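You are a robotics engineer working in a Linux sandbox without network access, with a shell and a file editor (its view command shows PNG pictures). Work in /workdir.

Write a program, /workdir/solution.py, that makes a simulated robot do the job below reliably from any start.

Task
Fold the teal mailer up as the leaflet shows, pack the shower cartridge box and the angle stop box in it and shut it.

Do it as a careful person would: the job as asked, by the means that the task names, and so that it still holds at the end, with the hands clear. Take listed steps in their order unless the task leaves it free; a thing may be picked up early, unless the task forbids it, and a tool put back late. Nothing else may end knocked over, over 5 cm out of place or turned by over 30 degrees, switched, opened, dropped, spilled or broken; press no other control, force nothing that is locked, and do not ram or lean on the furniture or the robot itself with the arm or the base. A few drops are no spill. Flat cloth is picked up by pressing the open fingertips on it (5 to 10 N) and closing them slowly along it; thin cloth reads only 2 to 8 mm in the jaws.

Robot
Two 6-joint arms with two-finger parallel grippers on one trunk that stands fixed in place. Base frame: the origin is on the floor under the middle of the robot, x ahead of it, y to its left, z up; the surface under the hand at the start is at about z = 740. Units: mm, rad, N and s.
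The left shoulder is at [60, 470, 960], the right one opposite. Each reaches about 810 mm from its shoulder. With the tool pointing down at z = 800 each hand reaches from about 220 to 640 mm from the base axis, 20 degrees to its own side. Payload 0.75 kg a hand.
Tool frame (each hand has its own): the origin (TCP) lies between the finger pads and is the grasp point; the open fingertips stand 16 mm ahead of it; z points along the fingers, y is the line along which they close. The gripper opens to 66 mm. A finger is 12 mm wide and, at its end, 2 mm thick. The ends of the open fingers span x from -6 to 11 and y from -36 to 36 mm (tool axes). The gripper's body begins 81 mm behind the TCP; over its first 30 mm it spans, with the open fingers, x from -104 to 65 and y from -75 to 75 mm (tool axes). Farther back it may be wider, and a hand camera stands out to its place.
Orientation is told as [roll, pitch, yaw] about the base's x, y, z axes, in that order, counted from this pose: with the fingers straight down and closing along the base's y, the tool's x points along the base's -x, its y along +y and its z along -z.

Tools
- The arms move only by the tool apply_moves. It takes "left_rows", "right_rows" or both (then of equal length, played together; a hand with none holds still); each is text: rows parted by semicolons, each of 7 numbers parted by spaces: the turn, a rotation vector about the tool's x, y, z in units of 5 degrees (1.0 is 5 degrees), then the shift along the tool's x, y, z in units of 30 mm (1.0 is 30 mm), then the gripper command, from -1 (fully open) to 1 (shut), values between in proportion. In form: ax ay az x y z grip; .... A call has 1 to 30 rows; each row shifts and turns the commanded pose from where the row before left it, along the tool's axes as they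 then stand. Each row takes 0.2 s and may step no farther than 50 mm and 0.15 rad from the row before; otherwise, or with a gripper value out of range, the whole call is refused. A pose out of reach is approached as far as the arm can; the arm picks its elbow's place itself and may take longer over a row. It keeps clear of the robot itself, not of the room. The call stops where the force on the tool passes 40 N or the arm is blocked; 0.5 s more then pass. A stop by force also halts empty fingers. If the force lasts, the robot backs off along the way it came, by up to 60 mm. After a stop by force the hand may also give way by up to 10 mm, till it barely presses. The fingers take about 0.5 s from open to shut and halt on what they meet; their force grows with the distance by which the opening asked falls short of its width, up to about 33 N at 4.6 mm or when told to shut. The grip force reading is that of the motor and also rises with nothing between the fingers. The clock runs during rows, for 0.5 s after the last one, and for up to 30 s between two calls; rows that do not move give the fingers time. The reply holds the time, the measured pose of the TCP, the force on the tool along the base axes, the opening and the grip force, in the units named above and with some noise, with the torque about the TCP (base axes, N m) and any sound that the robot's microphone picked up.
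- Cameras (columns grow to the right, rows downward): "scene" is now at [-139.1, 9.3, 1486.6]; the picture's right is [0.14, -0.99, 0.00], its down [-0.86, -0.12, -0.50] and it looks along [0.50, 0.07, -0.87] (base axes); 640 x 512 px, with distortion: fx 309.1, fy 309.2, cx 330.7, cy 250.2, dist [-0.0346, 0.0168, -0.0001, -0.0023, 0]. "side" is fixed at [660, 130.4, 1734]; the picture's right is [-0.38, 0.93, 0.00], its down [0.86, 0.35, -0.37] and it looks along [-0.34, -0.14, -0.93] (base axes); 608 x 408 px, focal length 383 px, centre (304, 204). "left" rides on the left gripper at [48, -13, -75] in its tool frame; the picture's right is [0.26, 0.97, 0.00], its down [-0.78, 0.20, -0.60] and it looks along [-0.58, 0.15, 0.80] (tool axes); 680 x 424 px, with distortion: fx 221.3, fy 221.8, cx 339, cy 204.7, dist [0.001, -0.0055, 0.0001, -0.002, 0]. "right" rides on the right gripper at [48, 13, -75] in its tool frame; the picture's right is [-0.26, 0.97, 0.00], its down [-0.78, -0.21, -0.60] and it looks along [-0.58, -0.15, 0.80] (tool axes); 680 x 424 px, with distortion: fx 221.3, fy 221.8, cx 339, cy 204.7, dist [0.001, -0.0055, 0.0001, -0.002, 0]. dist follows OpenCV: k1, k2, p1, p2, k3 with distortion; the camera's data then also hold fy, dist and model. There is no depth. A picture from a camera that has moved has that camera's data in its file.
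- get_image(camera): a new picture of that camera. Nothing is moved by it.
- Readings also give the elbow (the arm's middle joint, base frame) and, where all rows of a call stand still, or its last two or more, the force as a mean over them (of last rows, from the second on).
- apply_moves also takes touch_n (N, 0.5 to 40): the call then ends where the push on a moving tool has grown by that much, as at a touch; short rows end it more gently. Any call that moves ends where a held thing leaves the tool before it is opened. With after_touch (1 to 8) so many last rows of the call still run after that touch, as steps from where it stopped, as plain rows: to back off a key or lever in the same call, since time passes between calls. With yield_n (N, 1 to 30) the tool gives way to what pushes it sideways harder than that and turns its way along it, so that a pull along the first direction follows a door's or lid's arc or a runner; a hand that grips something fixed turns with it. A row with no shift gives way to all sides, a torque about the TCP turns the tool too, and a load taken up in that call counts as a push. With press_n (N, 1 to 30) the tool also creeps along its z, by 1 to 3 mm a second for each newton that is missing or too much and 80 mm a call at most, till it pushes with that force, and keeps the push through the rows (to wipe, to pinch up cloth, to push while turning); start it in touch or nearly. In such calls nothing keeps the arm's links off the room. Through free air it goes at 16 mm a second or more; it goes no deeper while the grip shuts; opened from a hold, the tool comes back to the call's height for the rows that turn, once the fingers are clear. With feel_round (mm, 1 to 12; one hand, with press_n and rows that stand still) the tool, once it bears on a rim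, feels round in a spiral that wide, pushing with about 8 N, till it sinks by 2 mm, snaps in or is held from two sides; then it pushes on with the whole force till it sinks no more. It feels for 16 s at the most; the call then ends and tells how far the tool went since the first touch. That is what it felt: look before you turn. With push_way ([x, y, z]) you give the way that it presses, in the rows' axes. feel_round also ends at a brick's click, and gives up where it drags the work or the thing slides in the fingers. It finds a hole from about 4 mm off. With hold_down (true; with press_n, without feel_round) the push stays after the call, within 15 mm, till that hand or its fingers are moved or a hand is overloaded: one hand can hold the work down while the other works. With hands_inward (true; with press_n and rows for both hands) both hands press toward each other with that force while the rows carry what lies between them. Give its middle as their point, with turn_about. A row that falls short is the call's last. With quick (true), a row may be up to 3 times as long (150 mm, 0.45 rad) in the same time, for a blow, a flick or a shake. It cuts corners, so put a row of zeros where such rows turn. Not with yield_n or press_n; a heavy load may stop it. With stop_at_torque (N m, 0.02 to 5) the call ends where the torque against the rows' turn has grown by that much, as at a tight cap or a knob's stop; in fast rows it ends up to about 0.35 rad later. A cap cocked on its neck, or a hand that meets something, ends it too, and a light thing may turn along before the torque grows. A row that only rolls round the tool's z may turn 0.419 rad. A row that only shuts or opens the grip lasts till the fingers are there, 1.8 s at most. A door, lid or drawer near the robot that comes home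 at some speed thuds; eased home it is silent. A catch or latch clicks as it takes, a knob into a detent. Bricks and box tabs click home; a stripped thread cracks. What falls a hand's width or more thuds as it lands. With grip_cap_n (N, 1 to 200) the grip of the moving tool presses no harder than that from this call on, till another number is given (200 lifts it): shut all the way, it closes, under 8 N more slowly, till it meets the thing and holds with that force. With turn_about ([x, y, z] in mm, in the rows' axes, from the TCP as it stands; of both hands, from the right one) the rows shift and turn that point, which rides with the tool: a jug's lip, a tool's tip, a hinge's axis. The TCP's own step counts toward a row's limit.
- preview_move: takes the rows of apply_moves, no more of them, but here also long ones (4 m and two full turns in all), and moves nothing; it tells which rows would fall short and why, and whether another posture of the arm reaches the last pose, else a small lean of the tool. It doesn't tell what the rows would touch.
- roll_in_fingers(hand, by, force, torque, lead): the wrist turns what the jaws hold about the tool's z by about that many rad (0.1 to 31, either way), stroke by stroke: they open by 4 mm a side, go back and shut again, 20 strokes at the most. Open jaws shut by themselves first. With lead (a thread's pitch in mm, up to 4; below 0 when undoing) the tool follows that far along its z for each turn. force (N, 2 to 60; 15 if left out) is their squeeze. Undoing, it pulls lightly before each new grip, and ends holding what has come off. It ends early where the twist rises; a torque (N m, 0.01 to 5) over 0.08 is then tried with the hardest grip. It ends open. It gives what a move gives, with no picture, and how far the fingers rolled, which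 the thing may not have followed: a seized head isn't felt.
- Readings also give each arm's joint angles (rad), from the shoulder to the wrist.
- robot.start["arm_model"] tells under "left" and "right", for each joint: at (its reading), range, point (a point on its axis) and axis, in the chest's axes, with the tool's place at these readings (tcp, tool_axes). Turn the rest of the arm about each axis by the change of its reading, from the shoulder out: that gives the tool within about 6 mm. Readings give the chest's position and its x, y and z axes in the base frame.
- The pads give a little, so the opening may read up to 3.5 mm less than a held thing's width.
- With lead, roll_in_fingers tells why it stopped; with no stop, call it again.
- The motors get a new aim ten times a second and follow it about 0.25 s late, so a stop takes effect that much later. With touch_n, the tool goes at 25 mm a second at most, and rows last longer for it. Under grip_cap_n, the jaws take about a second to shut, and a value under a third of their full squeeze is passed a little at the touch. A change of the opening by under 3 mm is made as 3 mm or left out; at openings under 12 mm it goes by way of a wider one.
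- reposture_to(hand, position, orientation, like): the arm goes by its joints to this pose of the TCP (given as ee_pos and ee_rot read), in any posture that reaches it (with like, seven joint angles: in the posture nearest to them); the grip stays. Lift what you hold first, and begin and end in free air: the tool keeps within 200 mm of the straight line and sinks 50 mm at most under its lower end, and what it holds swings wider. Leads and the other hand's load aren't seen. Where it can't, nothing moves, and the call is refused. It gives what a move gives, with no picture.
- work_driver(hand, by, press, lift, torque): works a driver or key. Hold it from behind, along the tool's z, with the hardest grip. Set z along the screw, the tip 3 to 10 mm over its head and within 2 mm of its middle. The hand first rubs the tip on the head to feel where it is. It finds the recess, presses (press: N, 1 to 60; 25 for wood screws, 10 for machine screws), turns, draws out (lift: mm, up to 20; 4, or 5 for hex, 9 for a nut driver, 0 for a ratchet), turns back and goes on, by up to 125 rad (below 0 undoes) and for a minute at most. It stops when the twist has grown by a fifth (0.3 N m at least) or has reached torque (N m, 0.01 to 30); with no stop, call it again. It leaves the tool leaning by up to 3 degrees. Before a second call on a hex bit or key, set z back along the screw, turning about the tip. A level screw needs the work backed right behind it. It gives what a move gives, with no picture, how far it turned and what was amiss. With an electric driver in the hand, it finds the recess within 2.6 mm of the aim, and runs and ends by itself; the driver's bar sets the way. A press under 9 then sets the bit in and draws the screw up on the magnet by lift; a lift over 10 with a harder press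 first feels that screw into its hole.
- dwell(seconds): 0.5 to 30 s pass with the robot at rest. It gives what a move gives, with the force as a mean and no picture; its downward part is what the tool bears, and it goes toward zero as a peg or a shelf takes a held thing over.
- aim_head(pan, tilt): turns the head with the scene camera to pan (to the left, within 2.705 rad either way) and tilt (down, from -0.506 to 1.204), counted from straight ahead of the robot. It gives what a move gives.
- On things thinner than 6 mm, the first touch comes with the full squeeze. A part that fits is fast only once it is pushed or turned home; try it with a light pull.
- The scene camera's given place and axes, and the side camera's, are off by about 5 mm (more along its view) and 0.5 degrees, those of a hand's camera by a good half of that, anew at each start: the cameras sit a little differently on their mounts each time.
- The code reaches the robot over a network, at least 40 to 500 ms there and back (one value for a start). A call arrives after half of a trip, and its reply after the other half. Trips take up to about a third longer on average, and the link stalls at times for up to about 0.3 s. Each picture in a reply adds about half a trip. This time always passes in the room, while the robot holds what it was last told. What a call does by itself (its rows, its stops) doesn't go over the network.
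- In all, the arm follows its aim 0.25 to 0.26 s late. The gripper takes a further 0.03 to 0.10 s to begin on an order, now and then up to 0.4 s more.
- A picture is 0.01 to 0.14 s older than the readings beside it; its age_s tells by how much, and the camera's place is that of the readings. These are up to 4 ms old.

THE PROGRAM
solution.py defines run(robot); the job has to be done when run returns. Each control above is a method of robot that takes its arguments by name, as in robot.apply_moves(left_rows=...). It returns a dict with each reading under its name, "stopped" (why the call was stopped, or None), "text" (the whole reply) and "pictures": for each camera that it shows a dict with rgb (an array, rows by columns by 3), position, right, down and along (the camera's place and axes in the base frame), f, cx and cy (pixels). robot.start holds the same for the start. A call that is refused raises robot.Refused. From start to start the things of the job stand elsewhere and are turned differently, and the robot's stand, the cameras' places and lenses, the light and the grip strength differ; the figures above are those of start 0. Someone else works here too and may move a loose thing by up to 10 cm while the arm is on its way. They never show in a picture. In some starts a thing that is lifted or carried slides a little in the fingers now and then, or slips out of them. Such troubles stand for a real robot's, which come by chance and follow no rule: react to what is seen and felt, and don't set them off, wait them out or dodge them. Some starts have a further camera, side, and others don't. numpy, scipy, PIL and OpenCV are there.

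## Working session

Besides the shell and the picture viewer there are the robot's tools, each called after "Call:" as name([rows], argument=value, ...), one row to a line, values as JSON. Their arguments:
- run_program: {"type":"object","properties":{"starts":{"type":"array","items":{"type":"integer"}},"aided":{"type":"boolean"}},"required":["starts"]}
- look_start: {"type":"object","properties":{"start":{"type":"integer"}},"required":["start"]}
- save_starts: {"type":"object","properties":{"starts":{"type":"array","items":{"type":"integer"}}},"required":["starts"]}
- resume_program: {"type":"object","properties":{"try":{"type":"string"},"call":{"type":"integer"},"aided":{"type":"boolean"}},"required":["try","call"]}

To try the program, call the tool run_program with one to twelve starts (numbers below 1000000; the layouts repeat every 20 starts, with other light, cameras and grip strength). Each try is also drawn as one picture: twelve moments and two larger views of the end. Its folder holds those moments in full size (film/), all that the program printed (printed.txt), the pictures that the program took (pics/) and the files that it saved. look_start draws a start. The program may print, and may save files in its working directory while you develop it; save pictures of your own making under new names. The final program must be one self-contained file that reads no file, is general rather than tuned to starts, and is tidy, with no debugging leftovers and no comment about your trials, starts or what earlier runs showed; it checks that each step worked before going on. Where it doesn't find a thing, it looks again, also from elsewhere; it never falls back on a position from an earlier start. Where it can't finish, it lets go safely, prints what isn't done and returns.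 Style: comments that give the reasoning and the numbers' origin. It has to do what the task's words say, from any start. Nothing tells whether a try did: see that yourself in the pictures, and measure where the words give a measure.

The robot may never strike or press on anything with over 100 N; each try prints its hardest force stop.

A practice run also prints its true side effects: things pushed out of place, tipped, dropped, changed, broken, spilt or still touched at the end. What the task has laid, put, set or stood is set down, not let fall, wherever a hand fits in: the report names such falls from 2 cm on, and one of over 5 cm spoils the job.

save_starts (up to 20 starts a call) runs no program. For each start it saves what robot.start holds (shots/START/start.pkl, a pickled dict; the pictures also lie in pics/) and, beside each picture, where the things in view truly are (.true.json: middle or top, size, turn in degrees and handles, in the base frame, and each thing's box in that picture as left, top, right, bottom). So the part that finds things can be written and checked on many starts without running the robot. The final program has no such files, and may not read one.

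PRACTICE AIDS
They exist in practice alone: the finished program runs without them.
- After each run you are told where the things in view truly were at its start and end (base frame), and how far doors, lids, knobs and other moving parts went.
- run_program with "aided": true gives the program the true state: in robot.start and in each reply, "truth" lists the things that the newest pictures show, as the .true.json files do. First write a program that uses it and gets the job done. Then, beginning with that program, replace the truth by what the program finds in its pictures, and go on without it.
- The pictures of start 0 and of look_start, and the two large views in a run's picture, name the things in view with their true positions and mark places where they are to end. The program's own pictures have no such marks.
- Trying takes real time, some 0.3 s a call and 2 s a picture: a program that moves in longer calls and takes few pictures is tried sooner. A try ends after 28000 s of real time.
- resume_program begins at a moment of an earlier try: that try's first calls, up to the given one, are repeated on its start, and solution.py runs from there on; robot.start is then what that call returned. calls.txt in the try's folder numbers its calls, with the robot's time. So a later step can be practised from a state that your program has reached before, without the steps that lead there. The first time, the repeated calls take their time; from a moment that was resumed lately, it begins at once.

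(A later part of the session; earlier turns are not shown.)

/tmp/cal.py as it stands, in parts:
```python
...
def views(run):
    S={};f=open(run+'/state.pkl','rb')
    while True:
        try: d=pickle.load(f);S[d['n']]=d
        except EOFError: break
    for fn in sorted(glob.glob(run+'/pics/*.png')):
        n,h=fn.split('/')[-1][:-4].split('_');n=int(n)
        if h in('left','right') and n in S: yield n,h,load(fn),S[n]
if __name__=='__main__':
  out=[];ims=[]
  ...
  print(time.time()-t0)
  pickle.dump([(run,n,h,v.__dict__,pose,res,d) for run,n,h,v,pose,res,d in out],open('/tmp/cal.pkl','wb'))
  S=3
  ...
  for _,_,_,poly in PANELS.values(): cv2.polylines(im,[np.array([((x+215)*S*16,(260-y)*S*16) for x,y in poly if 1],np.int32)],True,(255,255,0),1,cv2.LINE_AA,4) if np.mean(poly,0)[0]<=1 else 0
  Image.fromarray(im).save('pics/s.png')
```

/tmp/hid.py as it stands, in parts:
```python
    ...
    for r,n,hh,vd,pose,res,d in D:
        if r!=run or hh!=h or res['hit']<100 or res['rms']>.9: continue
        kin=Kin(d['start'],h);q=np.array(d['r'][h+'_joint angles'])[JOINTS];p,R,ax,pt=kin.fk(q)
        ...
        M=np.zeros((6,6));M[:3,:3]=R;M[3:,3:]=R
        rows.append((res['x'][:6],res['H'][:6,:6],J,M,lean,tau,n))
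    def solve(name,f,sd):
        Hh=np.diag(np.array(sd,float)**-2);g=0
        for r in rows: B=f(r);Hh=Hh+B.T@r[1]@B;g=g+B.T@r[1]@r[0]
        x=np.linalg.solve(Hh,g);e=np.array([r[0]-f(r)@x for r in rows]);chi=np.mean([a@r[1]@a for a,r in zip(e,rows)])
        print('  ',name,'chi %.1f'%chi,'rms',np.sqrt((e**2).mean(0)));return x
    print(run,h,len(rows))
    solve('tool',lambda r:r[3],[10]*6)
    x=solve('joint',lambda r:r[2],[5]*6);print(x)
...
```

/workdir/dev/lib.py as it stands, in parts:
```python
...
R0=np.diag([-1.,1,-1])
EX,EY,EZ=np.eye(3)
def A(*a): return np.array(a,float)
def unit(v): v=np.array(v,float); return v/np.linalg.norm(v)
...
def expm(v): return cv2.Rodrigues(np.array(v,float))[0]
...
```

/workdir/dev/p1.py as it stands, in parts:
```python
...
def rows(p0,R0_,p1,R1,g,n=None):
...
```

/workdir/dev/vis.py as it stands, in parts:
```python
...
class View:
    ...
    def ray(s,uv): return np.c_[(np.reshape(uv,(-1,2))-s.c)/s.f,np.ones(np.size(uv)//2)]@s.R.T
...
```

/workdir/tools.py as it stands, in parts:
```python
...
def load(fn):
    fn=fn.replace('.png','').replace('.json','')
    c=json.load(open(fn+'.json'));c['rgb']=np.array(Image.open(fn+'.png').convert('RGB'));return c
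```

```bash
cd /workdir; python3 - <<'E'
s=open('/tmp/hid.py').read()
s=s.replace("rows.append((res['x'][:6],res['H'][:6,:6],J,M,lean,tau,n))","""Bs=np.eye(6);Bs[:3,3:]=np.radians(np.cross(np.eye(3),p-A(400,0,800)).T)
        rows.append((res['x'][:6],res['H'][:6,:6],J,M,lean,tau,n,Bs))""")
s=s.replace("res['hit']<100 or res['rms']>.9","res['hit']<125 or res['rms']>.75")
s=s[:s.index("    solve('tool'")]+"""
    b=[20]*3+[5]*3;m=[2.5]*3+[.3]*3
    x=solve('base',lambda r:r[7],b);print(x)
    x=solve('base+mount',lambda r:np.c_[r[7],r[3]],b+m);print(x[6:])
    x=solve('+joint',lambda r:np.c_[r[7],r[3],r[2]],b+m+[1]*6);print(x[6:])
    x=solve('+lean',lambda r:np.c_[r[7],r[3],r[2]*r[4]],b+m+[1]*6);print(x[12:])
    x=solve('+grav',lambda r:np.c_[r[7],r[3],r[2]*r[5]],b+m+[1]*6);print(x[12:])
    x=solve('+sgn',lambda r:np.c_[r[7],r[3],r[2]*np.tanh(r[5]/.05)],b+m+[1]*6);print(x[12:])
    x=solve('+all',lambda r:np.c_[r[7],r[3],r[2],r[2]*r[4],r[2]*r[5]],b+m+[1]*18);print(x.reshape(-1,6))
"""
open('/tmp/hid.py','w').write(s)
E
python3 /tmp/hid.py
```

```text
runs/013_start5 left 21
   base chi 804.4 rms [3.66 3.5  2.14 0.31 0.48 0.43]
[ 9.23 -0.84  6.39 -1.55  1.68  3.8 ]
   base+mount chi 678.6 rms [3.14 3.39 1.95 0.35 0.44 0.44]
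[ 4.76  1.18 -3.55 -0.43 -0.16 -0.05]
   +joint chi 591.8 rms [2.83 3.46 2.23 0.49 0.48 0.42]
[ 4.4   1.43 -8.98 -0.03 -0.83 -0.01 -0.24 -0.07 -0.27 -0.74  0.48  0.15]
   +lean chi 583.0 rms [3.09 3.4  1.96 0.4  0.49 0.44]
[-0.08  0.26  0.46  0.16  0.13  0.04]
   +grav chi 622.0 rms [3.2  3.38 2.22 0.41 0.42 0.47]
[ 0.   -0.08  0.11  3.32  0.99  0.02]
   +sgn chi 634.8 rms [2.91 3.39 2.01 0.4  0.37 0.45]
[ 0.   -0.36  0.63  0.68  0.24  0.2 ]
   +all chi 548.2 rms [3.72 3.35 2.04 0.42 0.62 0.42]
[[ 7.77 -3.02 10.62 -2.26  2.22  3.01]
 [ 5.3   0.76 -3.04  0.02 -0.72 -0.05]
 [-0.23  1.96 -1.59 -0.49 -0.16  0.53]
 [-0.03  0.15  0.29  0.24 -0.01  0.12]
 [ 0.   -0.11  0.22  0.75 -0.06  0.01]]
runs/013_start5 right 12
   base chi 2114.6 rms [5.55 5.13 4.92 0.47 0.95 0.66]
[ 5.55  0.41 13.79  2.93  3.17 -5.61]
   base+mount chi 1794.7 rms [5.47 4.87 4.75 0.51 1.   0.67]
[-2.01  0.43 -9.76 -0.17 -0.36  0.79]
   +joint chi 1668.9 rms [4.95 5.8  5.23 0.48 0.9  0.61]
[-2.99  1.17 -2.83  0.48  0.26  0.01 -0.13  2.54 -1.41 -0.1  -0.86  0.07]
   +lean chi 1077.3 rms [4.74 4.16 4.67 0.49 0.53 0.64]
[-0.31  0.38 -0.24 -0.34 -0.19 -0.56]
   +grav chi 1674.6 rms [4.8  5.13 4.74 0.53 0.74 0.74]
[ 0.    0.11 -0.26  3.27  1.13  0.04]
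   +sgn chi 1627.3 rms [4.53 5.47 6.01 0.69 0.65 0.7 ]
[ 0.    2.77 -2.63  0.67 -0.03  0.8 ]
   +all chi 724.1 rms [4.2  4.9  4.7  0.71 0.46 0.65]
[[ -2.26 -14.14  -1.32   0.74   3.99  -4.55]
 [  0.73  -1.9   -0.16   0.36   0.2   -0.09]
 [ -0.35   3.53  -0.8    3.38  -0.53  -0.95]
 [ -0.49   0.38  -0.26   0.1    0.09  -0.66]
 [  0.    -0.48  -0.17   3.83  -5.02   0.02]]
runs/013_start6 left 18
   base chi 980.6 rms [3.44 2.3  1.84 0.41 0.39 0.58]
[ 1.49  6.05  0.89 -2.13  1.6   2.16]
   base+mount chi 906.0 rms [3.56 2.45 2.63 0.42 0.46 0.58]
[-0.45 -0.39 -1.92 -0.35 -0.14 -0.43]
   +joint chi 682.6 rms [2.89 2.81 2.15 0.5  0.55 0.73]
[ -0.85  -2.42 -14.45  -0.28   0.03   0.04  -0.17  -1.25  -1.69   0.71   1.23  -0.45]
   +lean chi 725.8 rms [4.01 2.19 2.99 0.59 0.52 0.58]
[ 0.09 -0.04 -0.12  0.44 -0.27  0.29]
   +grav chi 741.8 rms [3.45 2.73 1.57 0.39 0.5  0.65]
[ 0.    0.04 -0.21  2.8   3.2  -0.1 ]
   +sgn chi 714.8 rms [3.16 2.51 1.4  0.39 0.43 0.6 ]
[ 0.   -0.18 -1.08  0.01  0.53 -1.82]
   +all chi 472.1 rms [2.87 2.35 1.23 0.43 0.36 0.64]
[[ -5.39   8.66 -24.08  -0.95   2.4    1.97]
 [ -1.64  -1.01 -12.95  -0.17  -0.1    0.02]
 [ -0.1    0.72  -6.19   0.4    0.68  -0.26]
 [ -0.09   0.07  -0.04   0.26  -0.54  -0.18]
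 [  0.    -0.16   1.34   0.09  -0.03  -0.03]]
runs/013_start6 right 13
   base chi 749.0 rms [4.52 3.91 6.57 1.51 1.96 0.42]
[ 0.1   1.62  5.81 -0.1   2.25  1.43]
   base+mount chi 707.7 rms [4.8  3.97 6.55 1.5  2.06 0.45]
[-0.72  2.19 -1.12  0.06  0.52 -0.52]
   +joint chi 561.8 rms [4.24 2.87 5.25 1.28 1.52 0.47]
[-0.92  1.53 -4.66 -0.31  0.43 -0.07  0.05  1.01 -1.33 -1.    0.12 -0.78]
   +lean chi 380.2 rms [3.45 3.97 4.49 1.63 1.28 0.77]
[ 0.26  0.26  0.09 -0.2   1.05  0.43]
   +grav chi 516.0 rms [4.4  2.74 3.91 1.12 1.42 0.4 ]
[ 0.    0.09 -0.17  5.08  0.46 -0.02]
   +sgn chi 542.5 rms [3.78 3.16 5.24 1.23 1.4  0.44]
[ 0.    0.36 -1.05  0.59 -0.35 -1.01]
   +all chi 236.3 rms [3.77 2.51 3.44 1.19 0.83 0.58]
[[15.1  18.77 26.24  4.72  0.67  0.78]
 [ 7.26 -1.87 -1.75  1.19 -0.51  0.04]
 [-0.   -2.87  3.09 -1.43 -1.02  0.41]
 [ 0.35  0.38  0.33 -0.06  1.34  0.35]
 [ 0.    0.38 -0.21  4.36  4.03  0.  ]]
```

```bash
cd /workdir; cat > /tmp/fing.py <<'E'
exec(open('/tmp/cal.py').read().split("if __name__")[0])
D=pickle.load(open('/tmp/cal.pkl','rb'))
ims=[]
for w in (66,30):
    a=[vd['rgb'] for r,n,h,vd,pose,res,d in D if h=='left' and r[-1]=='5' and abs(d['r']['left_opening']-w)<2 and n<48]
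    print(len(a),[d['r']['left_opening'] for r,n,h,vd,pose,res,d in D if h=='left' and r[-1]=='5' and abs(d['r']['left_opening']-w)<2 and n<48])
    im=(np.mean(a,0)/255)**.55*255*1.15
    im=cv2.resize(im.clip(0,255).astype(np.uint8)[90:,:],None,fx=2,fy=2,interpolation=cv2.INTER_CUBIC)
    for x in range(0,680,50): cv2.putText(im,str(x),(x*2,12),0,.4,(255,255,0));cv2.line(im,(x*2,0),(x*2,8),(255,255,0))
    for y in range(100,424,50): cv2.putText(im,str(y),(0,(y-90)*2),0,.4,(255,255,0));cv2.line(im,(0,(y-90)*2),(8,(y-90)*2),(255,255,0))
    ims.append(im)
Image.fromarray(np.vstack(ims)).save('pics/s.png')
E
python3 /tmp/fing.py
```

```text
9 [65.9, 65.9, 65.9, 65.9, 65.9, 65.9, 65.9, 65.9, 65.9]
5 [30.1, 30.1, 30.1, 30.1, 30.1]
```

View /workdir/pics/s.png

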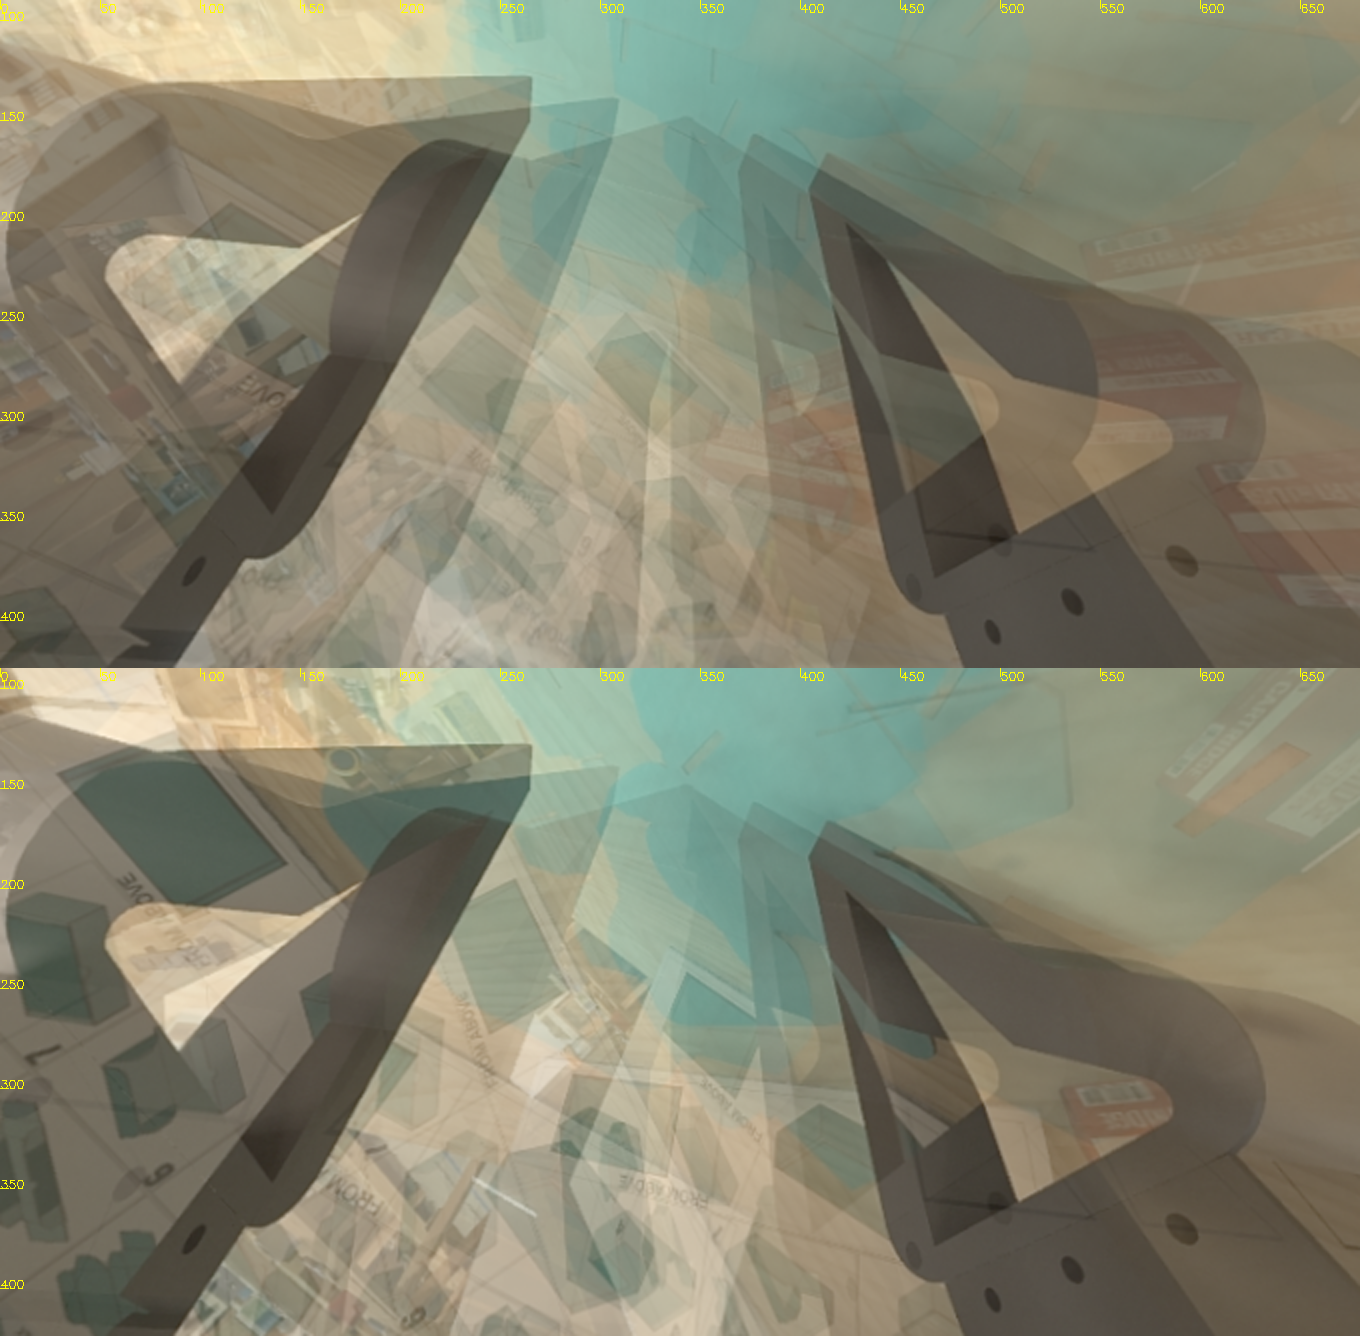

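```bash
cd /workdir; head -14 runs/013_start5/calls.txt | cut -c1-150; ls runs/013_start5/pics/*.png | tr '\n' ' ' | sed 's#runs/013_start5/pics/##g'
```

```text
1 2.5 s apply_moves
2 4.3 s apply_moves
3 6.4 s apply_moves
4 6.7 s get_image
5 8.3 s apply_moves
6 8.6 s get_image
7 10.8 s apply_moves
8 11.1 s get_image
9 13.7 s apply_moves
10 14.1 s get_image
11 15.8 s apply_moves
12 16.1 s get_image
13 18.7 s apply_moves
14 19.1 s get_image
000_left.png 000_right.png 000_scene.png 000_side.png 005_left.png 007_left.png 009_left.png 012_left.png 014_left.png 017_left.png 019_left.png 021_left.png 024_left.png 026_left.png 028_left.png 031_left.png 034_left.png 036_left.png 039_left.png 041_left.png 044_left.png 046_left.png 049_left.png 051_left.png 054_left.png 056_left.png 063_right.png 065_right.png 068_right.png 071_right.png 073_right.png 076_right.png 078_right.png 081_right.png 083_right.png 085_right.png 088_right.png 090_right.png 093_right.png 095_right.png 097_right.png 100_right.png 102_right.png 105_right.png 107_right.png 110_right.png 112_right.png 114_right.png 118_scene.png 
```

```bash
cd /workdir; python3 - <<'E'
s=open('/tmp/cal.py').read()
a=s.index("    for fn in sorted");b=s.index("if __name__")
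s=s[:a]+"""    ns=[int(l.split()[0]) for l in open(run+'/calls.txt') if 'get_image' in l]
    fs=[f for f in sorted(glob.glob(run+'/pics/*.png')) if not f.split('/')[-1].startswith('000')]
    for n,fn in zip(ns[len(ns)-len(fs):],fs):
        h=fn.split('/')[-1][:-4].split('_')[1]
        if h in('left','right') and n in S: yield n,h,load(fn),S[n]
"""+s[b:]
open('/tmp/cal.py','w').write(s)
E
python3 /tmp/cal.py >/dev/null; python3 /tmp/hid.py; python3 /tmp/fing.py
```

```text
runs/013_start5 left 21
   base chi 828.5 rms [4.44 3.51 1.72 0.31 0.46 0.43]
[ 9.22 -0.73  6.26 -1.54  1.65  3.77]
   base+mount chi 610.0 rms [3.46 1.97 2.08 0.34 0.34 0.44]
[-4.6   3.13 -7.7   0.12 -0.53 -0.87]
   +joint chi 4.1 rms [0.43 0.92 0.53 0.18 0.14 0.13]
[-4.2   1.29 -2.08 -0.14 -0.17 -0.13 -0.14  0.28 -0.23  2.24 -0.61  1.42]
   +lean chi 355.5 rms [2.26 1.96 1.97 0.39 0.34 0.46]
[ 0.28 -0.01 -0.15 -0.2  -0.2   0.16]
   +grav chi 283.8 rms [1.35 2.29 1.59 0.47 0.46 0.48]
[ 0.    0.14 -0.84 -8.03  0.41 -0.03]
   +sgn chi 197.0 rms [1.13 2.34 1.42 0.4  0.37 0.32]
[ 0.   -4.69 -1.38 -1.49 -0.01 -0.03]
   +all chi 3.6 rms [0.42 0.87 0.51 0.16 0.13 0.13]
[[ 2.28  3.84 -1.14 -0.11 -0.08  1.01]
 [-4.1   1.3  -2.8  -0.16 -0.17 -0.12]
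 [-0.14 -0.09 -0.08  2.27 -0.54  1.38]
 [-0.    0.01  0.   -0.    0.01  0.01]
 [ 0.    0.01 -0.02 -0.25 -0.17 -0.  ]]
runs/013_start5 right 19
   base chi 3046.3 rms [7.32 4.48 4.97 0.44 1.17 0.66]
[ 5.01 -1.39 12.65  3.33  2.86 -5.23]
   base+mount chi 2720.1 rms [7.21 5.52 4.51 1.23 1.03 0.91]
[-4.5   1.18  0.99  0.35  2.46  1.3 ]
   +joint chi 5.0 rms [0.74 1.18 0.59 0.26 0.22 0.11]
[ 1.08  0.02 -1.44 -0.14 -0.04  0.22 -0.39  0.51  0.14  4.82  0.46  2.42]
   +lean chi 2349.4 rms [6.24 5.35 4.68 1.34 1.25 0.96]
[ 0.08 -0.13 -0.07 -1.05  0.03  0.14]
   +grav chi 1063.1 rms [3.37 4.79 3.07 1.05 0.74 0.98]
[ 0.    0.11 -0.62 -9.98  3.96  0.12]
   +sgn chi 659.0 rms [2.41 3.39 2.62 0.6  0.81 0.5 ]
[ 0.    1.25 -2.18 -3.26  0.45  1.15]
   +all chi 3.7 rms [0.69 1.14 0.53 0.24 0.19 0.1 ]
[[11.3  -8.71  4.76  0.31 -0.32 -0.73]
 [ 1.24 -0.07 -2.2  -0.13 -0.09  0.22]
 [-0.39 -0.21  0.4   4.82  0.58  2.39]
 [-0.    0.01  0.02 -0.02  0.03 -0.  ]
 [ 0.    0.02 -0.04 -0.23 -0.18  0.  ]]
runs/013_start6 left 18
   base chi 965.1 rms [3.68 2.2  1.73 0.43 0.4  0.57]
[ 1.8   6.33  0.73 -2.23  1.58  2.1 ]
   base+mount chi 890.1 rms [3.41 2.06 1.63 0.47 0.5  0.57]
[-2.51  1.4  -5.67  0.58 -0.1  -0.23]
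   +joint chi 4.8 rms [0.82 0.63 0.69 0.16 0.14 0.15]
[ 4.47  3.93  0.13  0.23 -0.13  0.02 -0.26 -0.17  0.62  2.97 -0.58 -0.25]
   +lean chi 676.6 rms [3.44 1.8  1.57 0.45 0.62 0.78]
[ 0.03  0.03 -0.07 -0.42 -0.35  0.06]
   +grav chi 354.0 rms [1.62 1.73 1.42 0.48 0.56 0.39]
[ 0.    0.05 -0.77 -8.52  2.16 -0.05]
   +sgn chi 322.8 rms [1.69 1.85 1.77 0.53 0.6  0.33]
[ 0.    0.9  -1.56 -1.88  0.32 -0.51]
   +all chi 4.1 rms [0.73 0.65 0.69 0.17 0.14 0.14]
[[ 7.65  5.36  4.74 -0.5  -0.12  0.51]
 [ 4.13  3.76  0.62  0.23 -0.11  0.02]
 [-0.26  0.2   0.34  2.92 -0.61 -0.2 ]
 [ 0.    0.   -0.   -0.02 -0.02 -0.06]
 [ 0.   -0.02  0.05  0.13  0.15 -0.01]]
runs/013_start6 right 21
   base chi 1368.0 rms [4.28 4.3  5.54 1.6  1.47 0.53]
[ 1.15  2.32  6.53 -0.14  1.36  1.26]
   base+mount chi 258.7 rms [4.19 2.65 1.57 0.97 0.34 0.44]
[-2.02 -0.12 16.03  0.12  0.66 -3.51]
   +joint chi 5.1 rms [1.34 0.68 0.61 0.2  0.19 0.17]
[-0.17  0.68  0.39 -0.25 -0.21 -0.24 -0.19  0.37 -0.39  1.28  1.77 -2.63]
   +lean chi 223.3 rms [4.27 2.55 1.49 0.89 0.46 0.45]
[-0.06  0.08  0.13  0.1   0.17  0.26]
   +grav chi 111.7 rms [2.2  2.63 1.39 0.87 0.4  0.39]
[ 0.    0.03  0.26 -2.02  1.65  0.02]
   +sgn chi 139.5 rms [2.86 2.37 1.36 0.84 0.52 0.33]
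[ 0.    2.28 -0.25 -0.61  0.41  0.45]
   +all chi 4.0 rms [1.26 0.66 0.58 0.19 0.21 0.16]
[[ 6.84 -2.81  8.46  0.74 -0.47 -0.29]
 [-0.14  0.79  0.57 -0.22 -0.22 -0.24]
 [-0.19  0.81 -0.29  1.27  1.76 -2.64]
 [ 0.    0.01 -0.01  0.01  0.    0.01]
 [ 0.    0.   -0.04  0.35  0.36 -0.  ]]
12 [65.9, 65.9, 65.9, 65.9, 65.9, 65.9, 65.9, 65.9, 65.9, 65.9, 65.9, 65.9]
5 [30.1, 30.1, 30.1, 30.1, 30.1]
```

View /workdir/pics/s.png

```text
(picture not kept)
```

```bash
cd /workdir
cp /tmp/cal.py dev/cal.py
python3 - <<'E'
s=open('/tmp/hid.py').read()
s=s[:s.index("    x=solve('base',")]+"""
    j=[.5,.5,.5,3,2,2]
    x=solve('j+m',lambda r:np.c_[r[2],r[3]],j+m);print(x)
    x=solve('j+m+pose',lambda r:np.c_[r[2],r[3],r[7]],j+m+[.3,.3,.1,.01,.01,.3]);print(x)
    x=solve('j+m+pose+g',lambda r:np.c_[r[2],r[3],r[7],r[2]*r[5]],j+m+[.3,.3,.1,.01,.01,.3]+[.3]*6);print(x.reshape(-1,6))
"""
open('/tmp/hid3.py','w').write(s)
E
python3 /tmp/hid3.py
cat > /tmp/fing2.py <<'E'
exec(open('/tmp/cal.py').read().split("if __name__")[0])
D=pickle.load(open('/tmp/cal.pkl','rb'))
r,n,h,vd,pose,res,d=D[0];c=next(views('runs/013_start5'))[2];v=View(c)
p=np.array(d['r']['left_ee_pos']);R=Rot.from_euler('xyz',d['r']['left_ee_rot']).as_matrix()@R0
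v.p=R.T@(v.p-p);v.R=R.T@v.R;print(v.p,v.R.T.round(3))
v.p+=A(-4.1,1.3,-2.5);v.R=expm(np.radians([-.15,-.17,-.12]))@v.R
def tri2(a,b,sg):
    a=A(a[0]/2-.25,a[1]/2+90-.25);b=A(b[0]/2-.25,(b[1]-668)/2+90-.25)
    M=np.zeros((3,3));g=0
    for uv,w in((a,65.9),(b,30.1)):
        u=unit(v.ray(uv)[0]);P=np.eye(3)-np.outer(u,u);M+=P;g=g+P@(v.p-EY*sg*w/2)
    return np.linalg.solve(M,g)
for nm,a,b,sg in [('tip+x',(531,76),(618,766),-1),('tip-x',(530,122),(612,803),-1),('tip+x',(827,153),(754,801),1),('tip-x',(809,188),(739,839),1),
 ('hole tip',(846,222),(763,871),1),('hole -x root',(934,577),(812,1234),1),('hole kink',(1014,377),(880,1021),1),('knuckle',(1258,420),(1066,1055),1),('screw',(1182,561),(1001,1208),1),('root',(1228,488),(1041,1127),1),('root-x',(944,614),(819,1270),1),('kink',(325,139),(519,851),-1),('knuck top',(160,93),(478,825),-1)]:
    print(nm,tri2(a,b,sg))
E
python3 /tmp/fing2.py
```

```text
runs/013_start5 left 21
   j+m chi 13.7 rms [0.63 1.01 0.57 0.18 0.17 0.17]
[-0.7  -0.18  0.15  2.44 -0.55  1.71 -2.47  1.53 -1.68 -0.07 -0.54 -0.04]
   j+m+pose chi 5.0 rms [0.44 0.9  0.45 0.15 0.14 0.14]
[-0.57 -0.01 -0.07  2.28 -0.56  1.46 -3.75  1.53 -2.39 -0.   -0.28 -0.03 -0.55  0.7  -0.   -0.   -0.    0.57]
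   j+m+pose+g chi 4.6 rms [0.45 0.9  0.44 0.15 0.14 0.13]
[[-0.58 -0.16 -0.02  2.31 -0.56  1.44]
 [-3.76  1.57 -2.42 -0.02 -0.27 -0.03]
 [-0.38  0.46 -0.03 -0.   -0.    0.59]
 [ 0.    0.01  0.    0.07 -0.18 -0.  ]]
runs/013_start5 right 19
   j+m chi 24.7 rms [0.78 1.62 0.57 0.29 0.24 0.14]
[-1.69 -0.56  0.37  4.63  0.68  2.25  0.38 -0.11 -2.89 -0.29  0.13  0.05]
   j+m+pose chi 9.2 rms [0.63 1.27 0.58 0.28 0.21 0.1 ]
[-1.78 -0.8   0.58  4.81  0.55  2.63  1.13  0.01 -1.1  -0.19 -0.08  0.06 -0.42 -0.81  0.12 -0.    0.    0.71]
   j+m+pose+g chi 5.1 rms [0.69 1.19 0.63 0.25 0.21 0.09]
[[-1.81 -1.06  0.69  4.88  0.57  2.51]
 [ 1.27 -0.02 -2.17 -0.12 -0.1   0.06]
 [ 0.01 -0.21  0.01  0.   -0.    0.66]
 [ 0.    0.04 -0.03 -0.18 -0.37  0.  ]]
runs/013_start6 left 18
   j+m chi 9.8 rms [0.77 0.79 0.73 0.23 0.15 0.16]
[-1.14 -0.5   0.7   2.91 -0.58 -0.47  3.57  4.2  -0.14  0.41  0.04  0.01]
   j+m+pose chi 5.6 rms [0.79 0.71 0.77 0.2  0.14 0.16]
[-1.19 -0.51  0.68  3.   -0.56 -0.26  4.33  4.05  0.16  0.33 -0.1   0.01  0.2  -0.14 -0.01 -0.01  0.   -0.41]
   j+m+pose+g chi 5.5 rms [0.8  0.69 0.76 0.19 0.14 0.16]
[[-1.19 -0.33  0.52  2.97 -0.55 -0.28]
 [ 4.39  4.06 -0.05  0.33 -0.1   0.01]
 [ 0.09  0.01 -0.   -0.    0.   -0.39]
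 [ 0.   -0.01  0.02 -0.15 -0.03 -0.  ]]
runs/013_start6 right 21
   j+m chi 10.4 rms [0.99 0.87 0.64 0.24 0.17 0.13]
[-0.81 -0.04 -0.31  1.2   1.75 -3.01 -1.05  0.33  0.15 -0.38  0.03 -0.07]
   j+m+pose chi 5.8 rms [1.35 0.63 0.65 0.22 0.19 0.16]
[-0.86 -0.03 -0.33  1.3   1.8  -2.77 -0.33  0.54  0.34 -0.33 -0.16 -0.06  0.11  0.03 -0.    0.01  0.    0.44]
   j+m+pose+g chi 5.7 rms [1.36 0.63 0.67 0.22 0.19 0.16]
[[-0.87 -0.1  -0.2   1.32  1.82 -2.79]
 [-0.35  0.6   0.32 -0.31 -0.16 -0.06]
 [ 0.17  0.11 -0.01  0.01  0.    0.42]
 [ 0.    0.01 -0.04  0.07  0.03 -0.  ]]
[ 48.2 -12.7 -74.6] [[ 0.3  1.   0. ]
 [-0.8  0.2 -0.6]
 [-0.6  0.2  0.8]]
tip+x [ 8.4  0.1 13.7]
tip-x [-1.4  0.4 14.6]
tip+x [ 7.9  0.7 14.7]
tip-x [-1.8  0.6 14.5]
hole tip [ 2.4  1.9 -4.6]
hole -x root [-17.5   7.8 -57.4]
hole kink [ 10.3   6.3 -45.3]
knuckle [ 24.6   7.2 -58.6]
screw [ 12.    8.2 -63.9]
root [ 19.1   8.  -61. ]
root-x [-19.4   8.8 -60.7]
kink [ 17.9  -5.9 -38.6]
knuck top [ 27.6  -5.4 -51.4]
```

```bash
cd /workdir; cat >> /tmp/fing2.py <<'E'
print()
def at(b,xz):
    u=unit(v.ray(A(b[0]/2-.25,(b[1]-668)/2+90-.25))[0]);k=[0,2];t=(A(*xz)-v.p[k])@u[k]/(u[k]@u[k]);return v.p+u*t-A(0,15,0)
print('outer knuckle',at((1265,1110),(24.6,-58.6)),at((1236,1155),(19.1,-61)),at((1150,966),(27.6,-51.4)))
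# outer +x edge of the left finger in the picture: plane through the camera
for a in [(531,76),(350,80),(165,84)]:
    u=unit(v.ray(A(a[0]/2-.25,a[1]/2+90-.25))[0])
    for z in (15,0,-20,-30,-38,-45): print(a,z,(v.p+u*(z-v.p[2])/u[2]+A(0,33,0)))
E
python3 /tmp/fing2.py | tail -20
```

```text
outer knuckle [ 23.7  25.5 -59.7] [ 19.2  26.8 -60.9] [ 28.5  18.6 -50.8]
(531, 76) 15 [ 7.8 -0.1 15. ]
(531, 76) 0 [13.8  3.4  0. ]
(531, 76) -20 [ 21.6   8.1 -20. ]
(531, 76) -30 [ 25.6  10.5 -30. ]
(531, 76) -38 [ 28.7  12.4 -38. ]
(531, 76) -45 [ 31.5  14.  -45. ]
(350, 80) 15 [ -2.7 -36.3  15. ]
(350, 80) 0 [  4.9 -26.9   0. ]
(350, 80) -20 [ 15.1 -14.3 -20. ]
(350, 80) -30 [ 20.2  -8.  -30. ]
(350, 80) -38 [ 24.2  -3.  -38. ]
(350, 80) -45 [ 27.8   1.4 -45. ]
(165, 84) 15 [-13.6 -73.7  15. ]
(165, 84) 0 [ -4.2 -58.2   0. ]
(165, 84) -20 [  8.3 -37.5 -20. ]
(165, 84) -30 [ 14.6 -27.1 -30. ]
(165, 84) -38 [ 19.6 -18.8 -38. ]
(165, 84) -45 [ 24.  -11.6 -45. ]
```

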